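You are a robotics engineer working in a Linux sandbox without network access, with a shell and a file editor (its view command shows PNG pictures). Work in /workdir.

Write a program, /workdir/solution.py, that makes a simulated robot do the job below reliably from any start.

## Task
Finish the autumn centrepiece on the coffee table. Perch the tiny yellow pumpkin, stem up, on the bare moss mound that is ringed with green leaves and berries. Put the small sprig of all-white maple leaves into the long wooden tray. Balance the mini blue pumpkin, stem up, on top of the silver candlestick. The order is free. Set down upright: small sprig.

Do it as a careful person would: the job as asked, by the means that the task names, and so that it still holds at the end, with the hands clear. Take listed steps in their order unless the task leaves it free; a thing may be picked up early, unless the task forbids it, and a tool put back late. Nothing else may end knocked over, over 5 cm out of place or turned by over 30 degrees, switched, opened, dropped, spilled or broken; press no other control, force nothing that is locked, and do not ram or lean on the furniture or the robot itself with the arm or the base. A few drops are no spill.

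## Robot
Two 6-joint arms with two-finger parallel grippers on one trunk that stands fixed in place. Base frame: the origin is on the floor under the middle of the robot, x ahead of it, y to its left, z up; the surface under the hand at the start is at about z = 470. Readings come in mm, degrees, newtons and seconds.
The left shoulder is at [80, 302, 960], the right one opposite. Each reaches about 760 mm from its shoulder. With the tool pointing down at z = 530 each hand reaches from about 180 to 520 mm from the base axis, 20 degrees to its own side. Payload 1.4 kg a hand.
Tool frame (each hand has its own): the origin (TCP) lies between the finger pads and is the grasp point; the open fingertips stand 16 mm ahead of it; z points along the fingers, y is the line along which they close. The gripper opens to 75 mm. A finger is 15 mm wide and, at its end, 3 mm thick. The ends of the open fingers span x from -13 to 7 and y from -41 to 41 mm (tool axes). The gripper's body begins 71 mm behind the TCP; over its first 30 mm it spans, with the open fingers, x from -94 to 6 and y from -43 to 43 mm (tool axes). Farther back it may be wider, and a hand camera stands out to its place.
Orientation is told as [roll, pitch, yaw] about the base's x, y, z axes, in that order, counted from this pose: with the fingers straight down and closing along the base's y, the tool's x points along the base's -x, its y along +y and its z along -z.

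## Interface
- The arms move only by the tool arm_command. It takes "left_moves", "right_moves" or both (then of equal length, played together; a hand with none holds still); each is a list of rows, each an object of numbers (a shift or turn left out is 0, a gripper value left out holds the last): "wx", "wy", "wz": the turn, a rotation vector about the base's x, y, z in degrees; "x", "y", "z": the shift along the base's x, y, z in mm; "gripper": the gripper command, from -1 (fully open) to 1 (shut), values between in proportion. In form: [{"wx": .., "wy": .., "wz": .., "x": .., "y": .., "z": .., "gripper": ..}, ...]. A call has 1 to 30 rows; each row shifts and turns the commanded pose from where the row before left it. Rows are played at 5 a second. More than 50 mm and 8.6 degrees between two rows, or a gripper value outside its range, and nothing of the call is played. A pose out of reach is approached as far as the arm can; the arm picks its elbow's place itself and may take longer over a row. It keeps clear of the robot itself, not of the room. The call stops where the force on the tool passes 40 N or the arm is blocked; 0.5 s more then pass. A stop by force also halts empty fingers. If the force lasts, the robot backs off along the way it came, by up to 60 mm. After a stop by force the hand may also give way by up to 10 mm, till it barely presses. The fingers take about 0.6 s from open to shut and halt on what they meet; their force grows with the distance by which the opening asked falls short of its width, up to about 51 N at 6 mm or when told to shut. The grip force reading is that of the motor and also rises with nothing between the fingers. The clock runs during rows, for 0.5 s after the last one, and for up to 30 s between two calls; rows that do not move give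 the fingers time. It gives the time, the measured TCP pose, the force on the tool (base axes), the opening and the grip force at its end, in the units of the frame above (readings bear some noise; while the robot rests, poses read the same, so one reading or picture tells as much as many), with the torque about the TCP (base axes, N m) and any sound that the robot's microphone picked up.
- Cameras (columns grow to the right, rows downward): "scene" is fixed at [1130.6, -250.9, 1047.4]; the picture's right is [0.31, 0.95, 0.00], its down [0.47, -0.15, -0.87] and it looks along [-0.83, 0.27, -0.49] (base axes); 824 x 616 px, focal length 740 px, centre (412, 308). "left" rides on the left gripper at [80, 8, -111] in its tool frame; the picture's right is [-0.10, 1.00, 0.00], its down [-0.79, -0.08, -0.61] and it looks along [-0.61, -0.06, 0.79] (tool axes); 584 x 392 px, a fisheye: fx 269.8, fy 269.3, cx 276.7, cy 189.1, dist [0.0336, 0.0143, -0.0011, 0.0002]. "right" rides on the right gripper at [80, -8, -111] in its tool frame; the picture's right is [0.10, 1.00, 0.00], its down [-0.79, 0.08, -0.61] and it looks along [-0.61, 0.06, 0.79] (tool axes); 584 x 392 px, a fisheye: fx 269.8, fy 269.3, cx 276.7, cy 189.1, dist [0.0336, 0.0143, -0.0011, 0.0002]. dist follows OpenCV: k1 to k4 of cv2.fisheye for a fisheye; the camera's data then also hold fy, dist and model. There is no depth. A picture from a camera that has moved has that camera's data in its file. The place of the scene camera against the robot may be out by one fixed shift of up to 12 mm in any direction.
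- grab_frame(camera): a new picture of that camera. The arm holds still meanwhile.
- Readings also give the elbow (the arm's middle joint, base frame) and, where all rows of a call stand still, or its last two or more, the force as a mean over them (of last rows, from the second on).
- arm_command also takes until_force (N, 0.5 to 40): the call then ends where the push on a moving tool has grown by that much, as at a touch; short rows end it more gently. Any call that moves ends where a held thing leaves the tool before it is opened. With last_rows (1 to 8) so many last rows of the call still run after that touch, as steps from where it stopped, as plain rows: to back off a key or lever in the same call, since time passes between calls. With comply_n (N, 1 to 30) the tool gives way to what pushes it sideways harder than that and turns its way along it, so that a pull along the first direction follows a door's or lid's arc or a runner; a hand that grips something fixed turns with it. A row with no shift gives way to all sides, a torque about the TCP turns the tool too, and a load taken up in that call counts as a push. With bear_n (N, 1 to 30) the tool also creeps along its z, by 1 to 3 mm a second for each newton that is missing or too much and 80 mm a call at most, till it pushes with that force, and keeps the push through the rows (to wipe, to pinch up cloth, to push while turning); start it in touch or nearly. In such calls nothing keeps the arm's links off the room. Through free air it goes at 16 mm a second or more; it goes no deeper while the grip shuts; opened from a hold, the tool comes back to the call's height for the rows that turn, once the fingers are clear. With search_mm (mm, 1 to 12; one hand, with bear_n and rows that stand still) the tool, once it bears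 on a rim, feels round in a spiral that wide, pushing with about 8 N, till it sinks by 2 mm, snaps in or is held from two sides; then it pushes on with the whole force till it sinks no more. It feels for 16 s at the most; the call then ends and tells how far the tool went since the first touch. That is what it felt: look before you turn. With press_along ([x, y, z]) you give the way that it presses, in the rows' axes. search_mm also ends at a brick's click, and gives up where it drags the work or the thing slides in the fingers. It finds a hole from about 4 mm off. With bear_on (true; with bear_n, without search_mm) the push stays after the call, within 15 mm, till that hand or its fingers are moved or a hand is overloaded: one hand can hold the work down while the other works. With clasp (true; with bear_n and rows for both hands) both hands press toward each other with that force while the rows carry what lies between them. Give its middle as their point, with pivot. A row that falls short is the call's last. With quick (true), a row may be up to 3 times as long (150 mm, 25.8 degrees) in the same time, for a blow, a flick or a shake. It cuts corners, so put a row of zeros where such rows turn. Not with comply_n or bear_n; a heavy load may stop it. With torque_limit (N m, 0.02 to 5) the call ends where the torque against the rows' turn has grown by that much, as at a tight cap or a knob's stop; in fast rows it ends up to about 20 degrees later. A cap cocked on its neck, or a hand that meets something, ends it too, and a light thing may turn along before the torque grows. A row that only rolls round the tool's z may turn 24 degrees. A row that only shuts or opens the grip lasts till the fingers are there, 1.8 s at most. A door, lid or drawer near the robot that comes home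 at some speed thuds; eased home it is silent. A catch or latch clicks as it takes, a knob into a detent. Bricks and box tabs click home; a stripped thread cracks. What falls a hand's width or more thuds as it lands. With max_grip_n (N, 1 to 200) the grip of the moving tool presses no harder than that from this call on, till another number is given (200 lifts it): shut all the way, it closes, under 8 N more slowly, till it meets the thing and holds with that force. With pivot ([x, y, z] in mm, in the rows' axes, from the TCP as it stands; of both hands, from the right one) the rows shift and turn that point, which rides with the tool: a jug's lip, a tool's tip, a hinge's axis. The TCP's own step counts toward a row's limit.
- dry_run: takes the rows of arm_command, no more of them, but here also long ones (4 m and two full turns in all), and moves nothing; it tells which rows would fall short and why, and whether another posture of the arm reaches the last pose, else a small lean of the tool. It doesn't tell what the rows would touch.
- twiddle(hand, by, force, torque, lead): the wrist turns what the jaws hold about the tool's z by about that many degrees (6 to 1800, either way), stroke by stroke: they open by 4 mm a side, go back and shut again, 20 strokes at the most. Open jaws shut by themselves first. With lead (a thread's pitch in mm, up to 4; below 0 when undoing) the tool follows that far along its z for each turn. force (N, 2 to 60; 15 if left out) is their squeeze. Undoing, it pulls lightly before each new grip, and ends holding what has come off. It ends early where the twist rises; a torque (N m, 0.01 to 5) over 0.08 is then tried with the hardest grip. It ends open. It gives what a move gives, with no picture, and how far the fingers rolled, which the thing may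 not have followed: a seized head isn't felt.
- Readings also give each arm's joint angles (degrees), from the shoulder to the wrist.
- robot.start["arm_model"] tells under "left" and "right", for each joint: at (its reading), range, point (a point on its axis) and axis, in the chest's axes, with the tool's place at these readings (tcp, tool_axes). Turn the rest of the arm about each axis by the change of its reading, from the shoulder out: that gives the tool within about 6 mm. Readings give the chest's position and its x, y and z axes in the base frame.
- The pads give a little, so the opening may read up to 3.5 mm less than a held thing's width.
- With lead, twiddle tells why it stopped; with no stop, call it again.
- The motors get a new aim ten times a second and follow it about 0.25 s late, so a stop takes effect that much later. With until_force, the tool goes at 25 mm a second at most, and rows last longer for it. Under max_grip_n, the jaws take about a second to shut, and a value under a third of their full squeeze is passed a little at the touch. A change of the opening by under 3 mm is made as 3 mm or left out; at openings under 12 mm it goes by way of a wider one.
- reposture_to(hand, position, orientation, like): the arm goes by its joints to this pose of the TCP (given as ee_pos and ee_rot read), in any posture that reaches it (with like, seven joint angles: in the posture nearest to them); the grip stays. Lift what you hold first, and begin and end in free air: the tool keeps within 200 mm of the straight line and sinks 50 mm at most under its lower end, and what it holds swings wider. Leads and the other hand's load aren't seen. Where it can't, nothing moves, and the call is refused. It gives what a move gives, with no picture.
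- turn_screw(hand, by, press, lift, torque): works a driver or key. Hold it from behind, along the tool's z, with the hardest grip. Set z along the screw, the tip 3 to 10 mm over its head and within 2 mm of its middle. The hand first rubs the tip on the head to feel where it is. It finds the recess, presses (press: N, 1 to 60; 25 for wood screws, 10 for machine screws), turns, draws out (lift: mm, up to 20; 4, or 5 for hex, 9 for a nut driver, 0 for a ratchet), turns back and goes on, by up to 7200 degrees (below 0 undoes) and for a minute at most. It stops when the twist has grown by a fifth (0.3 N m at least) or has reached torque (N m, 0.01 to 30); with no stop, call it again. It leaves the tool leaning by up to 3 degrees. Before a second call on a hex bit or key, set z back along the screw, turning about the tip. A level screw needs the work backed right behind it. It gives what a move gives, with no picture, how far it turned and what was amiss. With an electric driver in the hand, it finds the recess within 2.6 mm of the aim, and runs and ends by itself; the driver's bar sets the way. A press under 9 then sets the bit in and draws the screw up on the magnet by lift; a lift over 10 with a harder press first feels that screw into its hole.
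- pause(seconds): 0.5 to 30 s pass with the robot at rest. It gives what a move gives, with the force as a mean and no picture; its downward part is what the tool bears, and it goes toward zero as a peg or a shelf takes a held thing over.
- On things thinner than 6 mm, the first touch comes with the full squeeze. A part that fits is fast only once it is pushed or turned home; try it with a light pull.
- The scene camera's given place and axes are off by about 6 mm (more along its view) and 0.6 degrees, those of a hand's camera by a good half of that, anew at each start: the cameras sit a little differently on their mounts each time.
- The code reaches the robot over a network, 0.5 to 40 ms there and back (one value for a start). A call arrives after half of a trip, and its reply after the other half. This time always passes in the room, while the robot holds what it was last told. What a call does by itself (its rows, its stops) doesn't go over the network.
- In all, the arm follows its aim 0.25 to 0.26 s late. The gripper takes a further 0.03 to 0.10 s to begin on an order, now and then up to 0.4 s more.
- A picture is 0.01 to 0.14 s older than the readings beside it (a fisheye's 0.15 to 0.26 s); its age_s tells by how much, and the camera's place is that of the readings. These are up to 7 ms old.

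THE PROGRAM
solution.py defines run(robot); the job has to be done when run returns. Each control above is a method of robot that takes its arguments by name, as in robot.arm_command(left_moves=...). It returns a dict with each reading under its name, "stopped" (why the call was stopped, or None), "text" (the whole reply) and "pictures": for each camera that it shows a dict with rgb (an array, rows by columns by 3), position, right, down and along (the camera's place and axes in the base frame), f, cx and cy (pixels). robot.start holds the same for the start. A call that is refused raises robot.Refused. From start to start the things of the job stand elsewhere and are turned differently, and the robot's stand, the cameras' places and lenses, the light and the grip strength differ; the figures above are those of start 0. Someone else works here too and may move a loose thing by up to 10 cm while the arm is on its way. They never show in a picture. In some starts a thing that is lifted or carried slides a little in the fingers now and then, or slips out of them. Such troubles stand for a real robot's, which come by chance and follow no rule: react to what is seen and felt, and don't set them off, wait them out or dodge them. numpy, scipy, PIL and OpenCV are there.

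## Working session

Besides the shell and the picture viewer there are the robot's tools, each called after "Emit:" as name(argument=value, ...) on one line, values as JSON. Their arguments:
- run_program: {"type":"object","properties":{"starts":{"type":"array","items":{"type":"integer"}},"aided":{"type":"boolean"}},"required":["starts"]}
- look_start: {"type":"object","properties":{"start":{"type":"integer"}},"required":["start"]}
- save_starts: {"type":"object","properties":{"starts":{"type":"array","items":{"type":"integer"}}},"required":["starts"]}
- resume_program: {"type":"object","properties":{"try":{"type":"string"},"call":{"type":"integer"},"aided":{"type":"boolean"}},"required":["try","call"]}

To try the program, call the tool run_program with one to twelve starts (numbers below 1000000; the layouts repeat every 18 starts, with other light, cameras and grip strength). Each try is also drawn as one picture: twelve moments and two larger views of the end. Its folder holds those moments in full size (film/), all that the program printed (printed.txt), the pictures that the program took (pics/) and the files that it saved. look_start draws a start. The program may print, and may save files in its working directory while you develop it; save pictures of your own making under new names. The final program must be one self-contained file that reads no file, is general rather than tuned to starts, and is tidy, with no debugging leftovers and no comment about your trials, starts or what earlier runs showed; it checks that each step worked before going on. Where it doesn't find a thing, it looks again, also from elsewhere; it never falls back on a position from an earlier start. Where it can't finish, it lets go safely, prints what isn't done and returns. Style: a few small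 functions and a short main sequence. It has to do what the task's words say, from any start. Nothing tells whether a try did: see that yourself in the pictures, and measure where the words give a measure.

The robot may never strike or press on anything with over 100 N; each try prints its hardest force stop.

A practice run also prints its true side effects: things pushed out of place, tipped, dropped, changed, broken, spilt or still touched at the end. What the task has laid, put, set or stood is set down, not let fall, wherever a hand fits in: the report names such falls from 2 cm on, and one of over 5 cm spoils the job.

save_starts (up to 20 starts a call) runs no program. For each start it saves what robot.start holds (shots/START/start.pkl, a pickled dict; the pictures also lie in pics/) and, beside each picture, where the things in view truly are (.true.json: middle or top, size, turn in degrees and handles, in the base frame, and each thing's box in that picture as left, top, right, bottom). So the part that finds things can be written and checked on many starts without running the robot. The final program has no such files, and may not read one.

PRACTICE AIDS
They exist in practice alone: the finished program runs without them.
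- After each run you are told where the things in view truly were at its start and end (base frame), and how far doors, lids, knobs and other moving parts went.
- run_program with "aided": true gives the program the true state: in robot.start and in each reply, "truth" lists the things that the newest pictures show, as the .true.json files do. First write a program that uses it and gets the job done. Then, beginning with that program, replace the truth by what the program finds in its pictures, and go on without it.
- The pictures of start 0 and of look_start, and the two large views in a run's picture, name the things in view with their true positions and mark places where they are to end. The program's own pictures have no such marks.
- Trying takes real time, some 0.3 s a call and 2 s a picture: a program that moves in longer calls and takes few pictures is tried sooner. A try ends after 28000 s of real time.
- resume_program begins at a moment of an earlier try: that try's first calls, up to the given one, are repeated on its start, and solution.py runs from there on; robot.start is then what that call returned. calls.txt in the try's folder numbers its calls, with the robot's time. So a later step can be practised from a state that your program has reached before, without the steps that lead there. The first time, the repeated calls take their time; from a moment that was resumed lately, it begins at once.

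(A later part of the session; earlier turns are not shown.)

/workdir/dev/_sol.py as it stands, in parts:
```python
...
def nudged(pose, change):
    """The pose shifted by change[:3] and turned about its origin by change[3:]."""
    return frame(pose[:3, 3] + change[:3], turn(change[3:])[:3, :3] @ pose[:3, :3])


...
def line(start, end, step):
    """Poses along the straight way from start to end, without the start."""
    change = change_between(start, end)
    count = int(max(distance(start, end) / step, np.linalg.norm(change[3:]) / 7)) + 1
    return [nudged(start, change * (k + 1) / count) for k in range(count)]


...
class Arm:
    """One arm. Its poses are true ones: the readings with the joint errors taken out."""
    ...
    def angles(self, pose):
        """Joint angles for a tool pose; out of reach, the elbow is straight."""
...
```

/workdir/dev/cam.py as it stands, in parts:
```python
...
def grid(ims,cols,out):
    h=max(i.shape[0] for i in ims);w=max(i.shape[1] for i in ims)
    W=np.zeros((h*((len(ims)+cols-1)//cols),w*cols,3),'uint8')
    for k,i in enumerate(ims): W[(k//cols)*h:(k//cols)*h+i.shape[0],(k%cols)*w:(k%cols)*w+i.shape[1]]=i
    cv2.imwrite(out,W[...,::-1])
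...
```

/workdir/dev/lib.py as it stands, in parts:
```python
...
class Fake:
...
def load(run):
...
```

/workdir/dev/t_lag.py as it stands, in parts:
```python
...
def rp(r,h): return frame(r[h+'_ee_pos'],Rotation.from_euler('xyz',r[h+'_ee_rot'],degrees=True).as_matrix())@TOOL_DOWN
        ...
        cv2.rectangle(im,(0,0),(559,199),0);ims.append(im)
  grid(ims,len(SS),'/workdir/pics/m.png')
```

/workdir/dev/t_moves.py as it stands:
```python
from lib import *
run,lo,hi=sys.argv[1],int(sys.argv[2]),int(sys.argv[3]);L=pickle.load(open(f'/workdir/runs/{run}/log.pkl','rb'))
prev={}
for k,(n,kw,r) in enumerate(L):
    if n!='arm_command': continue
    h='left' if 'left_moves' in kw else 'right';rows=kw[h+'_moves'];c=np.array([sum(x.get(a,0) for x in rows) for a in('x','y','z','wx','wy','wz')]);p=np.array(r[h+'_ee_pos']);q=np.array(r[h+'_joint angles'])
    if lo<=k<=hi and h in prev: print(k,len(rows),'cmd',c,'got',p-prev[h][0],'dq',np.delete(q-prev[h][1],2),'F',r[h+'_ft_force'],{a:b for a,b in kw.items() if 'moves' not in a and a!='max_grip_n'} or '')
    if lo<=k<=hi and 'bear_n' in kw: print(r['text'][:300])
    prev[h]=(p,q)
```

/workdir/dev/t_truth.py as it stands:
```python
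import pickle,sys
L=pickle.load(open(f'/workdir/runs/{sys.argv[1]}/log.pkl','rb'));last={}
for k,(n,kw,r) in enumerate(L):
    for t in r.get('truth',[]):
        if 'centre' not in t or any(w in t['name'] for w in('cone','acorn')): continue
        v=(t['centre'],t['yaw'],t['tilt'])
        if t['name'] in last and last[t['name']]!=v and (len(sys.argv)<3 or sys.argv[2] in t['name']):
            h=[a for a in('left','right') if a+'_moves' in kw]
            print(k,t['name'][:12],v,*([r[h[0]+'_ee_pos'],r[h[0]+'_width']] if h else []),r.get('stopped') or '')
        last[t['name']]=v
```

View /workdir/start0/pics/000_scene.png

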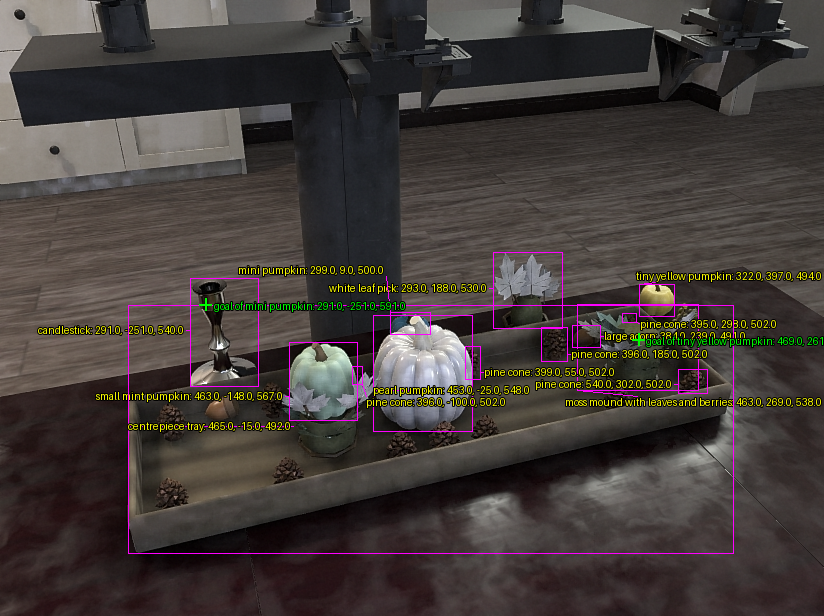

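```bash
cd /workdir; ls runs/011_start1 runs/011_start1/film | head -40; cat runs/011_start1/notes.txt | cut -c1-260; cd dev; python t_moves.py 011_start1 95 125 | cut -c1-260
```

```text
runs/011_start1:
calls.txt
film
film.png
log.pkl
notes.txt
pics
poses.pkl
printed.txt
solution.py

runs/011_start1/film:
00_0s.png
01_11s.png
02_26s.png
03_37s.png
04_50s.png
05_74s.png
06_90s.png
07_103s.png
08_115s.png
09_130s.png
10_148s.png
11_164s.png
40 > understand
40    white sprig [385.2 100.7 469.5] 0.53 0.76
40    yellow pumpkin [306.6 282.8 469.3] 0.72 0.94
40    blue pumpkin [408.  -32.3 469.3] 0.61 0.92
40    candlestick [ 342.  -212.9  469.3] 0.76 0.84
40    moss mound [583.4 259.1 482. ] 0.85 0.73
40   tray [577.1 -20.  469.3] [array([-0.5, -0.4,  1.3, -2.9, -1.1,  1.2]), array([-0.3, -0.3,  0.7,  0. , -0.9, -2.6])]
40 > pick_up white sprig left
44   track white sprig [386.2 100.4 473.4] moved [ 1.  -0.3  3.8] sc 0.56 m 0.84 err [-0.6 -4.8  3.4] tilt 0 w 45.5
47   track white sprig [386. 100. 473.] moved [-0.2 -0.3 -0.4] sc 0.47 m 0.81 err [-0.8 -5.1  3. ] tilt 0 w 45.5
50   track white sprig [386.2 100.8 473.9] moved [0.2 0.8 0.9] sc 0.55 m 0.79 err [-0.6 -4.3  3.9] tilt 0 w 45.5
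56   track white sprig [375.1 101.8 497.7] moved [-0.   0.4  0.1] sc 0.59 m 0.82 err [-6.7 -4.3  7.7] tilt 2 w 2.0
56 > set_down left
60   track white sprig [577.9 106.4 521.5] moved [ 1.  -5.1 -3.8] sc 0.54 m 0.63 err [  6.5 -17.   10.5] tilt 6 w 2.1
69   track white sprig [583.1 114.8 499.6] moved [ 4.9  0.6 -5.1] sc 0.53 m 0.58 err [ 10.7 -18.5   5.6] tilt 6 w 2.1
72   track white sprig [566.5 115.3 497. ] moved [-12.6   3.8   2.9] sc 0.61 m 0.60 err [ -1.9 -16.1   8. ] tilt 5 w 2.1
76 > touch_down left
77   sank [-2.4  0.3 -4.2  0.1  0.6 -0.2] foot [575.7 120.2 478.2] [-12.0, 2.8, 8.2] [-13.2  86.7  40.8  21.9 -14.8  -9.5]
81   track white sprig [572.6 122.4 477.8] moved [-3.1  2.2 -0.4] sc 0.45 m 0.68 err [ 2.  -6.3 -0.2] tilt 0 w 44.2
81 > pick_up yellow pumpkin left
86   track yellow pumpkin [303.2 282.4 472.7] moved [-3.4 -0.4  3.4] sc 0.62 m 1.00 err [-3.8 -4.6  2.7] tilt 0 w 65.2
89   track yellow pumpkin [302.9 282.9 473.8] moved [-0.3  0.5  1. ] sc 0.64 m 0.93 err [-4.1 -4.1  3.8] tilt 0 w 65.2
92   track yellow pumpkin [303.  283.1 474. ] moved [0.2 0.2 0.3] sc 0.62 m 0.82 err [-4.  -3.9  4. ] tilt 0 w 65.2
96   track yellow pumpkin [298.9 283.4 497.9] moved [-0.7 -0.1 -0.1] sc 0.62 m 0.96 err [-4.1 -2.6  4.9] tilt 0 w 49.4
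96 > set_down left
100   track yellow pumpkin [581.3 259.5 593.8] moved [ 0.3 -0.3 -0.2] sc 0.64 m 1.00 err [ 4.3 -7.5 -0.2] tilt 1 w 49.4
100   track moss mound [585.3 258.  486.4] moved [ 1.9 -1.1  4.4] sc 0.85 m 0.77 err [ 0.3 -6.   8.4] tilt 0 w 49.4
102   track yellow pumpkin [586.5 258.9 577.6] moved [-0.1  0.1 -0. ] sc 0.62 m 0.96 err [ 4.5 -8.1 -0.4] tilt 1 w 49.4
102   track moss mound [584.7 259.  486.6] moved [-0.6  1.   0.2] sc 0.85 m 0.62 err [-0.3 -5.   8.6] tilt 0 w 49.4
105   track yellow pumpkin [585.4 258.8 564.4] moved [ 0.1 -0.  -0.1] sc 0.62 m 0.96 err [ 4.4 -8.2 -0.6] tilt 1 w 49.4
105   track moss mound [584.6 258.6 486.2] moved [-0.1 -0.4 -0.5] sc 0.81 m 0.70 err [-0.4 -5.4  8.2] tilt 0 w 49.4
111 > touch_down left
112   sank [ 9.2 -0.2  2.7 -0.1 -1.3  0.1] foot [594.  258.2 558.9] [-0.1, 0.0, 0.5] [-3.6 87.4 39.1 22.1 -8.6 24.9]
115   track yellow pumpkin [594.  258.2 558.9] moved [0. 0. 0.] sc 0.57 m 0.97 err [ 7.  -5.8 14.9] tilt 0 w 56.4
115 TROUBLE set_down the yellow pumpkin is not where it should be
115 n.py", line 881, in run |     set_down(scene, arm, stop) |     ~~~~~~~~^^^^^^^^^^^^^^^^^^ |   File "solution.py", line 930, in w |     try: return f(*a, **k) |                 ~^^^^^^^^^ |   File "solution.py", line 869, in set_down |     thing.track([arm.
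95 5 cmd [ 0.2 -0.  25.1  0.   0.   0. ] got [-3.3 -0.1 23.2] dq [ 0.1 -5.2  4.9  0.8  0.   0. ] F [-0.5, -0.1, -4.0] 
97 6 cmd [  1.2  -0.  125.6   0.    0.   -0. ] got [  1.5   0.  126.1] dq [  0.  -33.6  18.3  15.    0.    0. ] F [-0.1, 0.1, -3.6] 
98 23 cmd [281.9 -20.5   2.5  -0.3  -0.   -9.9] got [284.4 -19.7   8.9] dq [  0.8  27.1 -87.4  60.6  -2.4  -8.1] F [-4.8, 1.2, 2.2] 
99 3 cmd [ -2.5  -0.8 -34.7  -0.2   0.5  -0.6] got [ -5.   -0.6 -34.1] dq [ 0.   5.5 -3.2 -1.2 -0.3 -0.6] F [-5.5, 1.1, 2.3] 
101 4 cmd [  4.   -1.  -16.   -0.1  -0.5  -0.1] got [  4.9  -0.8 -16.4] dq [ 0.   3.9 -4.3  0.1 -0.1  0. ] F [-5.5, -0.6, 2.9] 
103 4 cmd [ -1.5   0.7 -12.4  -0.   -0.2   0. ] got [  1.6   0.3 -12.5] dq [ 0.   1.9 -0.8 -2.   0.  -0.1] F [1.7, 0.1, 0.5] 
104 2 cmd [-3.1  0.4  0.1 -0.   0.7  0.1] got [-2.8  0.  -0.3] dq [ 0.   0.1 -0.2  0.7  0.   0. ] F [-1.8, 0.4, 2.1] 
106 3 cmd [-0.5  0.  -7.  -0.  -0.   0.1] got [-3.6  0.1 -7.5] dq [ 0.   1.1 -0.4  0.   0.   0. ] F [-5.5, 0.3, 2.9] 
107 2 cmd [ 3.1 -0.1  0.5 -0.  -0.6  0.2] got [ 5.  -0.5 -0.4] dq [ 0.1  0.4 -0.8 -0.7  0.   0. ] F [0.1, 0.6, 0.6] 
108 2 cmd [-1.9  0.4  0.9  0.1  0.4  0.1] got [-3.3  0.8 -2.3] dq [-0.1 -0.1  0.8 -0.2  0.   0.1] F [2.7, 0.4, -0.4] 
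109 2 cmd [ 1.4 -0.4  3.2  0.  -0.   0. ] got [-1.  -0.2  0. ] dq [ 0.   0.1 -0.1  0.3  0.   0. ] F [-0.7, 0.1, -0.7] 
110 2 cmd [ 2.4 -0.2  3.2 -0.  -0.4  0. ] got [-1.1  0.   0.7] dq [ 0.   0.1 -0.5  0.9  0.   0. ] F [-2.8, 1.1, -0.5] 
111 2 cmd [ 3.5 -0.2  2.5 -0.  -0.8  0.1] got [ 3.2 -0.3  1.4] dq [ 0.  -0.1 -0.1 -0.4  0.   0. ] F [-1.3, -0.2, -0.6] 
112 4 cmd [0 0 0 0 0 0] got [ 9.2 -0.1  2.6] dq [ 0.   0.7 -2.2  0.1  0.   0. ] F [-0.1, 0.0, 0.5] {'bear_n': 2, 'press_along': [0, 0, -1]}
time: 160.7
left_ee_pos: [584.4, 267.9, 582.9]
left_ee_rot: [0.4, -18.7, -28.0]
left_ft_force: [-0.1, 0.0, 0.5]
left_mean force: [-6.84, 0.6, 3.23]
left_ft_torque: [0.05, 0.06, 0.05]
left_width: 49.4
left_grasp_force: 15.0
left_joint angles: [3.1, 88.5, 0.0, 49.4, 24.9, 82.6, -23.7]
left_elbow: [344
113 2 cmd [0 0 0 0 0 0] got [-0.1 -0.1 -0.2] dq [0. 0. 0. 0. 0. 0.] F [-3.2, 0.4, 2.1] 
114 10 cmd [-21.1  11.5  65.5  -0.    0.   -0. ] got [-28.    9.5  53.4] dq [ -0.9 -15.5  20.2  -3.5  -0.2  -0.7] F [5.0, -0.8, -3.2] 
```

```bash
cd /workdir/dev; cat > t_play.py <<'E'
from lib import *
from t_lag import rp
import os
def calls(run):
    L=pickle.load(open(f'/workdir/runs/{run}/log.pkl','rb'));out={}
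    for h in('left','right'):
        arm=Arm(Fake(L[0][2]),h);cmd=rp(L[0][2],h);q0=arm.angles(cmd);S=[]
        for k,(n,kw,r) in enumerate(L):
            if n!='arm_command' or h+'_moves' not in kw: continue
            tr=[arm.angles(cmd)]
            for x in kw[h+'_moves']: cmd=nudged(cmd,np.array([x.get(a,0.) for a in('x','y','z','wx','wy','wz')]));tr.append(arm.angles(cmd))
            q=arm.angles(rp(r,h));S.append((np.diff(tr,axis=0),q-q0,'bear_n' in kw,tr[-1]-q,q));q0=q
            if 'bear_n' in kw: cmd=rp(r,h)
        out[h]=S
    return out
if __name__=='__main__':
  runs=[r for r in sorted(os.listdir('/workdir/runs')) if r[:3] in sys.argv[1:]]
  C={r:calls(r) for r in runs}
  pickle.dump(C,open('/tmp/calls.pkl','wb'))
  def resid(S,d):
    lag=np.zeros(6);R=[]
    for D,got,bear,_,q in S:
        if bear: lag=np.sign(got)*d;continue
        p=lag.copy()
        for x in D: p=np.clip(p+x,-d,d)
        pred=D.sum(0)+lag-p;lag=np.clip(lag+D.sum(0)-got,-d,d)
        if abs(D).sum()>.05: R.append(np.r_[got-pred,abs(D.sum(0)).max()])
    return np.array(R)
  np.set_printoptions(precision=2)
  for r in runs:
    for h in C[r]:
        ds=np.arange(0,1.3,.05);E=np.array([np.sqrt((np.minimum(resid(C[r][h],d)[:,:6]**2,1)).mean(0)) for d in ds])
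        print(r,h[0],len(C[r][h]),'d',ds[E.argmin(0)],'rms0',E[0],'rms',E.min(0))
E
python t_play.py 010 011
```

```text
010_start0 l 50 d [0.2  0.8  0.35 0.5  0.3  0.3 ] rms0 [0.16 0.52 0.43 0.43 0.31 0.33] rms [0.15 0.16 0.33 0.37 0.16 0.25]
010_start0 r 72 d [0.   0.7  0.3  0.25 0.3  0.3 ] rms0 [0.2  0.49 0.39 0.38 0.29 0.34] rms [0.2  0.29 0.34 0.34 0.17 0.26]
010_start3 l 96 d [0.05 0.8  0.   0.25 0.25 0.25] rms0 [0.15 0.54 0.46 0.47 0.22 0.25] rms [0.15 0.31 0.46 0.43 0.16 0.21]
010_start3 r 16 d [0.3  0.75 0.5  0.55 0.4  0.25] rms0 [0.26 0.62 0.47 0.52 0.42 0.3 ] rms [0.07 0.24 0.31 0.38 0.13 0.13]
011_start1 l 73 d [0.25 0.85 0.2  0.25 0.25 0.4 ] rms0 [0.16 0.51 0.5  0.49 0.22 0.29] rms [0.11 0.31 0.48 0.48 0.13 0.17]
011_start1 r 14 d [0.25 0.6  0.2  0.25 0.4  0.4 ] rms0 [0.2  0.54 0.41 0.29 0.46 0.4 ] rms [0.1  0.16 0.35 0.2  0.2  0.17]
011_start2 l 17 d [0.15 0.75 0.45 0.3  0.35 0.4 ] rms0 [0.13 0.61 0.51 0.4  0.44 0.44] rms [0.07 0.14 0.24 0.31 0.13 0.16]
011_start2 r 14 d [0.3  0.7  0.35 0.55 0.25 0.2 ] rms0 [0.23 0.56 0.46 0.49 0.32 0.25] rms [0.1  0.12 0.22 0.31 0.11 0.12]
011_start4 l 16 d [0.25 0.75 0.4  0.15 0.45 0.5 ] rms0 [0.19 0.67 0.5  0.34 0.51 0.52] rms [0.12 0.32 0.34 0.31 0.16 0.14]
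011_start4 r 17 d [0.15 0.75 0.3  0.35 0.35 0.45] rms0 [0.15 0.66 0.36 0.4  0.36 0.48] rms [0.15 0.21 0.23 0.19 0.16 0.28]
011_start5 l 16 d [0.4  0.8  0.55 0.25 0.35 0.45] rms0 [0.27 0.65 0.56 0.53 0.45 0.43] rms [0.21 0.22 0.33 0.45 0.23 0.25]
011_start5 r 14 d [0.3  0.7  0.35 0.2  0.45 0.25] rms0 [0.32 0.62 0.37 0.26 0.52 0.35] rms [0.17 0.17 0.22 0.21 0.16 0.22]
011_start6 l 16 d [0.1  0.8  0.55 0.25 0.4  0.45] rms0 [0.25 0.66 0.49 0.41 0.5  0.42] rms [0.24 0.29 0.3  0.35 0.16 0.18]
011_start6 r 56 d [0.3  0.85 0.4  0.2  0.35 0.4 ] rms0 [0.19 0.51 0.43 0.36 0.27 0.29] rms [0.16 0.23 0.39 0.34 0.16 0.23]
011_start7 l 45 d [0.25 0.85 0.4  0.15 0.4  0.35] rms0 [0.18 0.54 0.55 0.47 0.34 0.3 ] rms [0.14 0.23 0.44 0.46 0.15 0.18]
011_start7 r 50 d [0.2  0.95 0.45 0.05 0.5  0.35] rms0 [0.14 0.51 0.51 0.47 0.37 0.31] rms [0.11 0.31 0.46 0.46 0.21 0.18]
011_start8 l 51 d [0.3  0.75 0.35 0.45 0.35 0.3 ] rms0 [0.17 0.51 0.36 0.36 0.3  0.26] rms [0.12 0.19 0.3  0.34 0.13 0.14]
011_start8 r 45 d [0.2  0.8  0.2  0.4  0.35 0.25] rms0 [0.23 0.64 0.47 0.43 0.32 0.21] rms [0.16 0.4  0.45 0.4  0.16 0.15]
011_start9 l 19 d [0.05 0.75 0.2  0.3  0.35 0.4 ] rms0 [0.16 0.62 0.27 0.32 0.42 0.48] rms [0.15 0.13 0.16 0.23 0.19 0.27]
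011_start9 r 44 d [0.25 0.8  0.1  0.55 0.45 0.3 ] rms0 [0.19 0.52 0.37 0.5  0.36 0.26] rms [0.13 0.24 0.34 0.39 0.16 0.16]
```

```bash
cd /workdir/dev; cat > t_play2.py <<'E'
from lib import *
C=pickle.load(open('/tmp/calls.pkl','rb'));np.set_printoptions(precision=2)
d=np.array([.25,.8,.38,.3,.35,.35]);R=[]
for r in C:
  for h,S in C[r].items():
    lag=np.zeros(6)
    for D,got,bear,L,q in S:
        if bear: break
        R.append(np.r_[L,q,D.sum(0),got,len(D)])
R=np.array(R);print(len(R))
ims=[]
for j in(1,2,3):
  for x,lo,hi in((R[:,6+j],R[:,6+j].min(),R[:,6+j].max()),(R[:,12+j],-4,4),(R[:,18+j],-4,4)):
    im=np.full((300,560,3),255,'uint8')
    for g in(-1,0,1): cv2.line(im,(0,150-g*100),(560,150-g*100),(200,200,200))
    for a,b,s in zip(x,R[:,j],R[:,12+j]): cv2.circle(im,(int(10+540*(np.clip(a,lo,hi)-lo)/(hi-lo)),int(150-100*b)),2,(255,0,0) if s>0 else (0,0,255),-1)
    cv2.putText(im,f'j{j} {lo:.0f}..{hi:.0f}',(5,15),0,.5,(0,0,0));ims.append(im)
grid(ims,3,'/workdir/pics/m.png')
print(np.corrcoef(R[:,:6].T))
E
python t_play2.py
```

```text
577
[[ 1.   -0.15  0.11  0.02 -0.3   0.45]
 [-0.15  1.   -0.59 -0.02  0.08 -0.11]
 [ 0.11 -0.59  1.   -0.5  -0.06  0.1 ]
 [ 0.02 -0.02 -0.5   1.   -0.05 -0.01]
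 [-0.3   0.08 -0.06 -0.05  1.   -0.57]
 [ 0.45 -0.11  0.1  -0.01 -0.57  1.  ]]
```

View /workdir/pics/m.png

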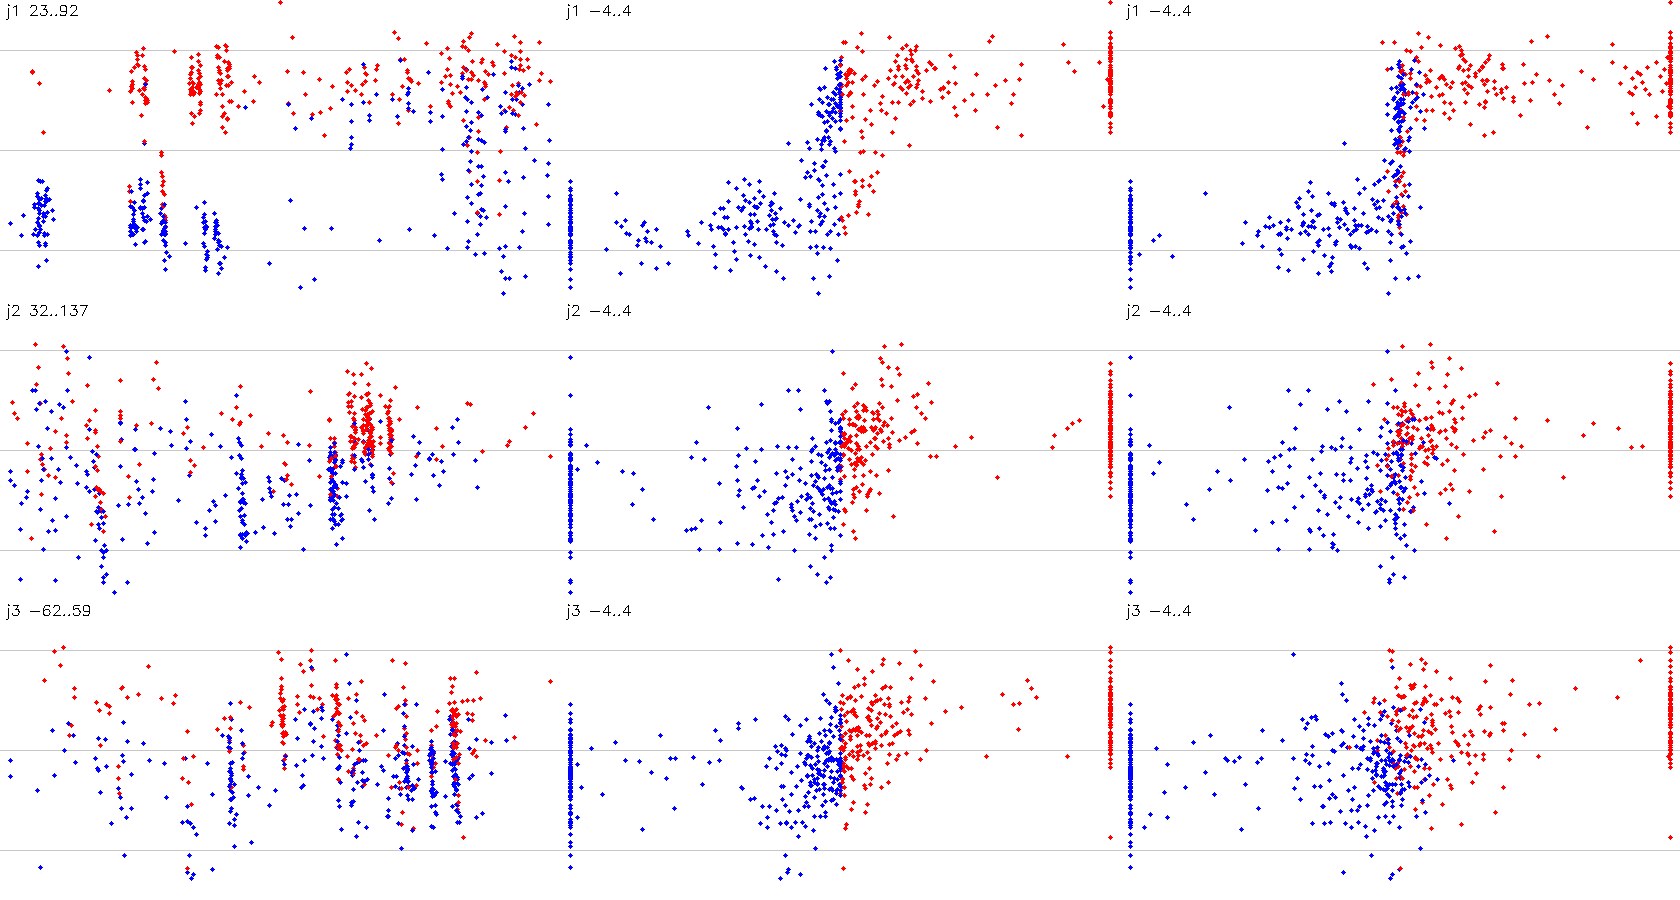

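```bash
cd /workdir/dev; for s in 2 4 9; do echo == $s; python t_truth.py 011_start$s | tail -3; tail -4 ../runs/011_start$s/notes.txt | cut -c1-200; tail -8 ../runs/011_start$s/calls.txt | cut -c1-150; done; python - <<'E'
import pickle
for s in (2,4,9):
    L=pickle.load(open(f'/workdir/runs/011_start{s}/log.pkl','rb'))
    for k,(n,kw,r) in list(enumerate(L))[-9:]:
        print(s,k,n,list(kw)[:1],r.get('time'),r.get('left_ee_pos'),r.get('right_ee_pos'),[(t['name'][:6],t['centre']) for t in r.get('truth',[]) if t['name'] in('white leaf pick','tiny yellow pumpkin')])
E
```

```text
== 2
42 white leaf p ([312.0, -128.0, 530.0], -34.0, 0) [296.6, -13.7, 625.7] 75.0 
40 > pick_up white sprig left
44   track white sprig [355.1 -71.6 469.8] moved [0. 0. 0.] sc 0.00 m 0.00 err [38.4 60.1 -0.2] tilt 0 w 45.0
44 TROUBLE pick_up the white sprig is not where it should be
44 ^^^^^^^^^^ |   File "solution.py", line 880, in run |     pick_up(scene, arm, thing, grip) |     ~~~~~~~^^^^^^^^^^^^^^^^^^^^^^^^^ |   File "solution.py", line 930, in w |     try: return f(*a, **k)
37 53.9 s grab_frame
38 57.7 s arm_command
39 58.6 s arm_command
40 58.6 s grab_frame
41 73.9 s arm_command
42 75.0 s arm_command
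43 77.7 s arm_command
44 77.7 s grab_frame
== 4
44 white leaf p ([425.0, 186.0, 530.0], 146.0, 0) [415.0, 97.8, 630.7] 75.0 
45 white leaf p ([425.0, 193.0, 530.0], 147.0, 0) [416.8, 98.7, 630.5] 45.1 
40 > pick_up white sprig right
46   track white sprig [413.1 132.5 468.9] moved [0. 0. 0.] sc 0.00 m 0.00 err [ -7.2 -64.2  -1.1] tilt 0 w 45.1
46 TROUBLE pick_up the white sprig is not where it should be
46 ^^^^^^^^^^ |   File "solution.py", line 880, in run |     pick_up(scene, arm, thing, grip) |     ~~~~~~~^^^^^^^^^^^^^^^^^^^^^^^^^ |   File "solution.py", line 930, in w |     try: return f(*a, **k)
39 59.0 s arm_command
40 59.0 s grab_frame
41 72.6 s arm_command
42 73.6 s arm_command
43 80.0 s arm_command
44 81.1 s arm_command
45 83.8 s arm_command
46 83.8 s grab_frame
== 9
74 white leaf p ([695.0, -315.0, 538.0], 3.0, 1) [652.3, -315.3, 574.1] 9.5 
75 white leaf p ([695.0, -315.0, 538.0], 3.0, 0) [652.3, -315.2, 574.1] 43.6 
82 tiny yellow  ([395.0, 223.0, 494.0], 143.0, 0) [331.2, 324.7, 526.5] 75.0 
77 > pick_up yellow pumpkin left
84   track yellow pumpkin [382.2 283.6 469.7] moved [0. 0. 0.] sc 0.38 m 0.53 err [-12.8  60.6  -0.3] tilt 0 w 66.0
84 TROUBLE pick_up the yellow pumpkin is not where it should be
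84 ^^^^^^^ |   File "solution.py", line 880, in run |     pick_up(scene, arm, thing, grip) |     ~~~~~~~^^^^^^^^^^^^^^^^^^^^^^^^^ |   File "solution.py", line 930, in w |     try: return f(*a, **k) | 
77 122.6 s grab_frame
78 124.4 s arm_command
79 127.8 s arm_command
80 128.7 s arm_command
81 132.7 s arm_command
82 134.6 s arm_command
83 136.0 s arm_command
84 136.0 s grab_frame
2 36 arm_command ['left_moves'] 53.9 [429.8, 230.6, 700.5] [288.1, -480.0, 799.3] [('tiny y', [456.0, 236.0, 494.0]), ('white ', [358.0, -64.0, 530.0])]
2 37 grab_frame ['camera'] None None None [('tiny y', [456.0, 236.0, 494.0]), ('white ', [358.0, -64.0, 530.0])]
2 38 arm_command ['left_moves'] 57.7 [453.5, 380.6, 706.7] [288.1, -480.0, 799.3] [('tiny y', [456.0, 236.0, 494.0]), ('white ', [358.0, -64.0, 530.0])]
2 39 arm_command ['left_moves'] 58.6 [452.5, 381.1, 702.1] [288.1, -480.0, 799.3] [('tiny y', [456.0, 236.0, 494.0]), ('white ', [358.0, -64.0, 530.0])]
2 40 grab_frame ['camera'] None None None [('tiny y', [456.0, 236.0, 494.0]), ('white ', [358.0, -64.0, 530.0])]
2 41 arm_command ['left_moves'] 73.9 [297.3, -16.6, 670.8] [288.0, -480.1, 799.9] [('tiny y', [456.0, 236.0, 494.0]), ('white ', [358.0, -64.0, 530.0])]
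2 42 arm_command ['left_moves'] 75.0 [296.6, -13.7, 625.7] [288.0, -480.1, 799.9] [('tiny y', [456.0, 236.0, 494.0]), ('white ', [312.0, -128.0, 530.0])]
2 43 arm_command ['left_moves'] 77.7 [298.2, -14.1, 625.3] [288.0, -480.1, 799.9] [('tiny y', [456.0, 236.0, 494.0]), ('white ', [312.0, -128.0, 530.0])]
2 44 grab_frame ['camera'] None None None [('tiny y', [456.0, 236.0, 494.0]), ('white ', [312.0, -128.0, 530.0])]
4 38 arm_command ['left_moves'] 58.0 [451.7, 381.7, 704.3] [288.2, -480.3, 799.1] [('tiny y', [396.0, 319.0, 494.0]), ('white ', [421.0, 130.0, 530.0])]
4 39 arm_command ['left_moves'] 59.0 [451.5, 381.1, 700.7] [288.2, -480.3, 799.2] [('tiny y', [396.0, 319.0, 494.0]), ('white ', [421.0, 130.0, 530.0])]
4 40 grab_frame ['camera'] None None None [('tiny y', [396.0, 319.0, 494.0]), ('white ', [421.0, 130.0, 530.0])]
4 41 arm_command ['left_moves'] 72.6 [288.8, 480.3, 796.5] [288.2, -480.2, 799.3] [('tiny y', [396.0, 319.0, 494.0]), ('white ', [421.0, 130.0, 530.0])]
4 42 arm_command ['left_moves'] 73.6 [287.7, 480.7, 802.0] [288.2, -480.3, 799.3] [('tiny y', [396.0, 319.0, 494.0]), ('white ', [421.0, 130.0, 530.0])]
4 43 arm_command ['right_moves'] 80.0 [288.0, 481.1, 802.4] [415.7, 98.8, 676.9] [('tiny y', [396.0, 319.0, 494.0]), ('white ', [421.0, 130.0, 530.0])]
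4 44 arm_command ['right_moves'] 81.1 [288.1, 481.1, 802.4] [415.0, 97.8, 630.7] [('tiny y', [396.0, 319.0, 494.0]), ('white ', [425.0, 186.0, 530.0])]
4 45 arm_command ['right_moves'] 83.8 [288.4, 481.1, 802.4] [416.8, 98.7, 630.5] [('tiny y', [396.0, 319.0, 494.0]), ('white ', [425.0, 193.0, 530.0])]
4 46 grab_frame ['camera'] None None None [('tiny y', [396.0, 319.0, 494.0]), ('white ', [425.0, 193.0, 530.0])]
9 76 arm_command ['right_moves'] 122.6 [281.4, 478.4, 804.5] [591.8, -314.5, 604.3] [('tiny y', [383.0, 289.0, 494.0]), ('white ', [695.0, -315.0, 538.0])]
9 77 grab_frame ['camera'] None None None [('tiny y', [383.0, 289.0, 494.0]), ('white ', [695.0, -315.0, 538.0])]
9 78 arm_command ['right_moves'] 124.4 [281.4, 478.5, 804.5] [595.6, -314.2, 675.2] [('tiny y', [383.0, 289.0, 494.0]), ('white ', [695.0, -315.0, 538.0])]
9 79 arm_command ['right_moves'] 127.8 [281.7, 478.7, 804.4] [297.6, -478.8, 804.1] [('tiny y', [383.0, 289.0, 494.0]), ('white ', [695.0, -315.0, 538.0])]
9 80 arm_command ['right_moves'] 128.7 [281.7, 478.7, 804.4] [293.5, -477.0, 801.5] [('tiny y', [383.0, 289.0, 494.0]), ('white ', [695.0, -315.0, 538.0])]
9 81 arm_command ['left_moves'] 132.7 [336.7, 328.8, 666.7] [293.4, -477.0, 801.5] [('tiny y', [383.0, 289.0, 494.0]), ('white ', [695.0, -315.0, 538.0])]
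9 82 arm_command ['left_moves'] 134.6 [331.2, 324.7, 526.5] [293.3, -477.0, 801.6] [('tiny y', [395.0, 223.0, 494.0]), ('white ', [695.0, -315.0, 538.0])]
9 83 arm_command ['left_moves'] 136.0 [330.9, 324.1, 525.6] [293.3, -477.0, 801.6] [('tiny y', [395.0, 223.0, 494.0]), ('white ', [695.0, -315.0, 538.0])]
9 84 grab_frame ['camera'] None None None [('tiny y', [395.0, 223.0, 494.0]), ('white ', [695.0, -315.0, 538.0])]
```

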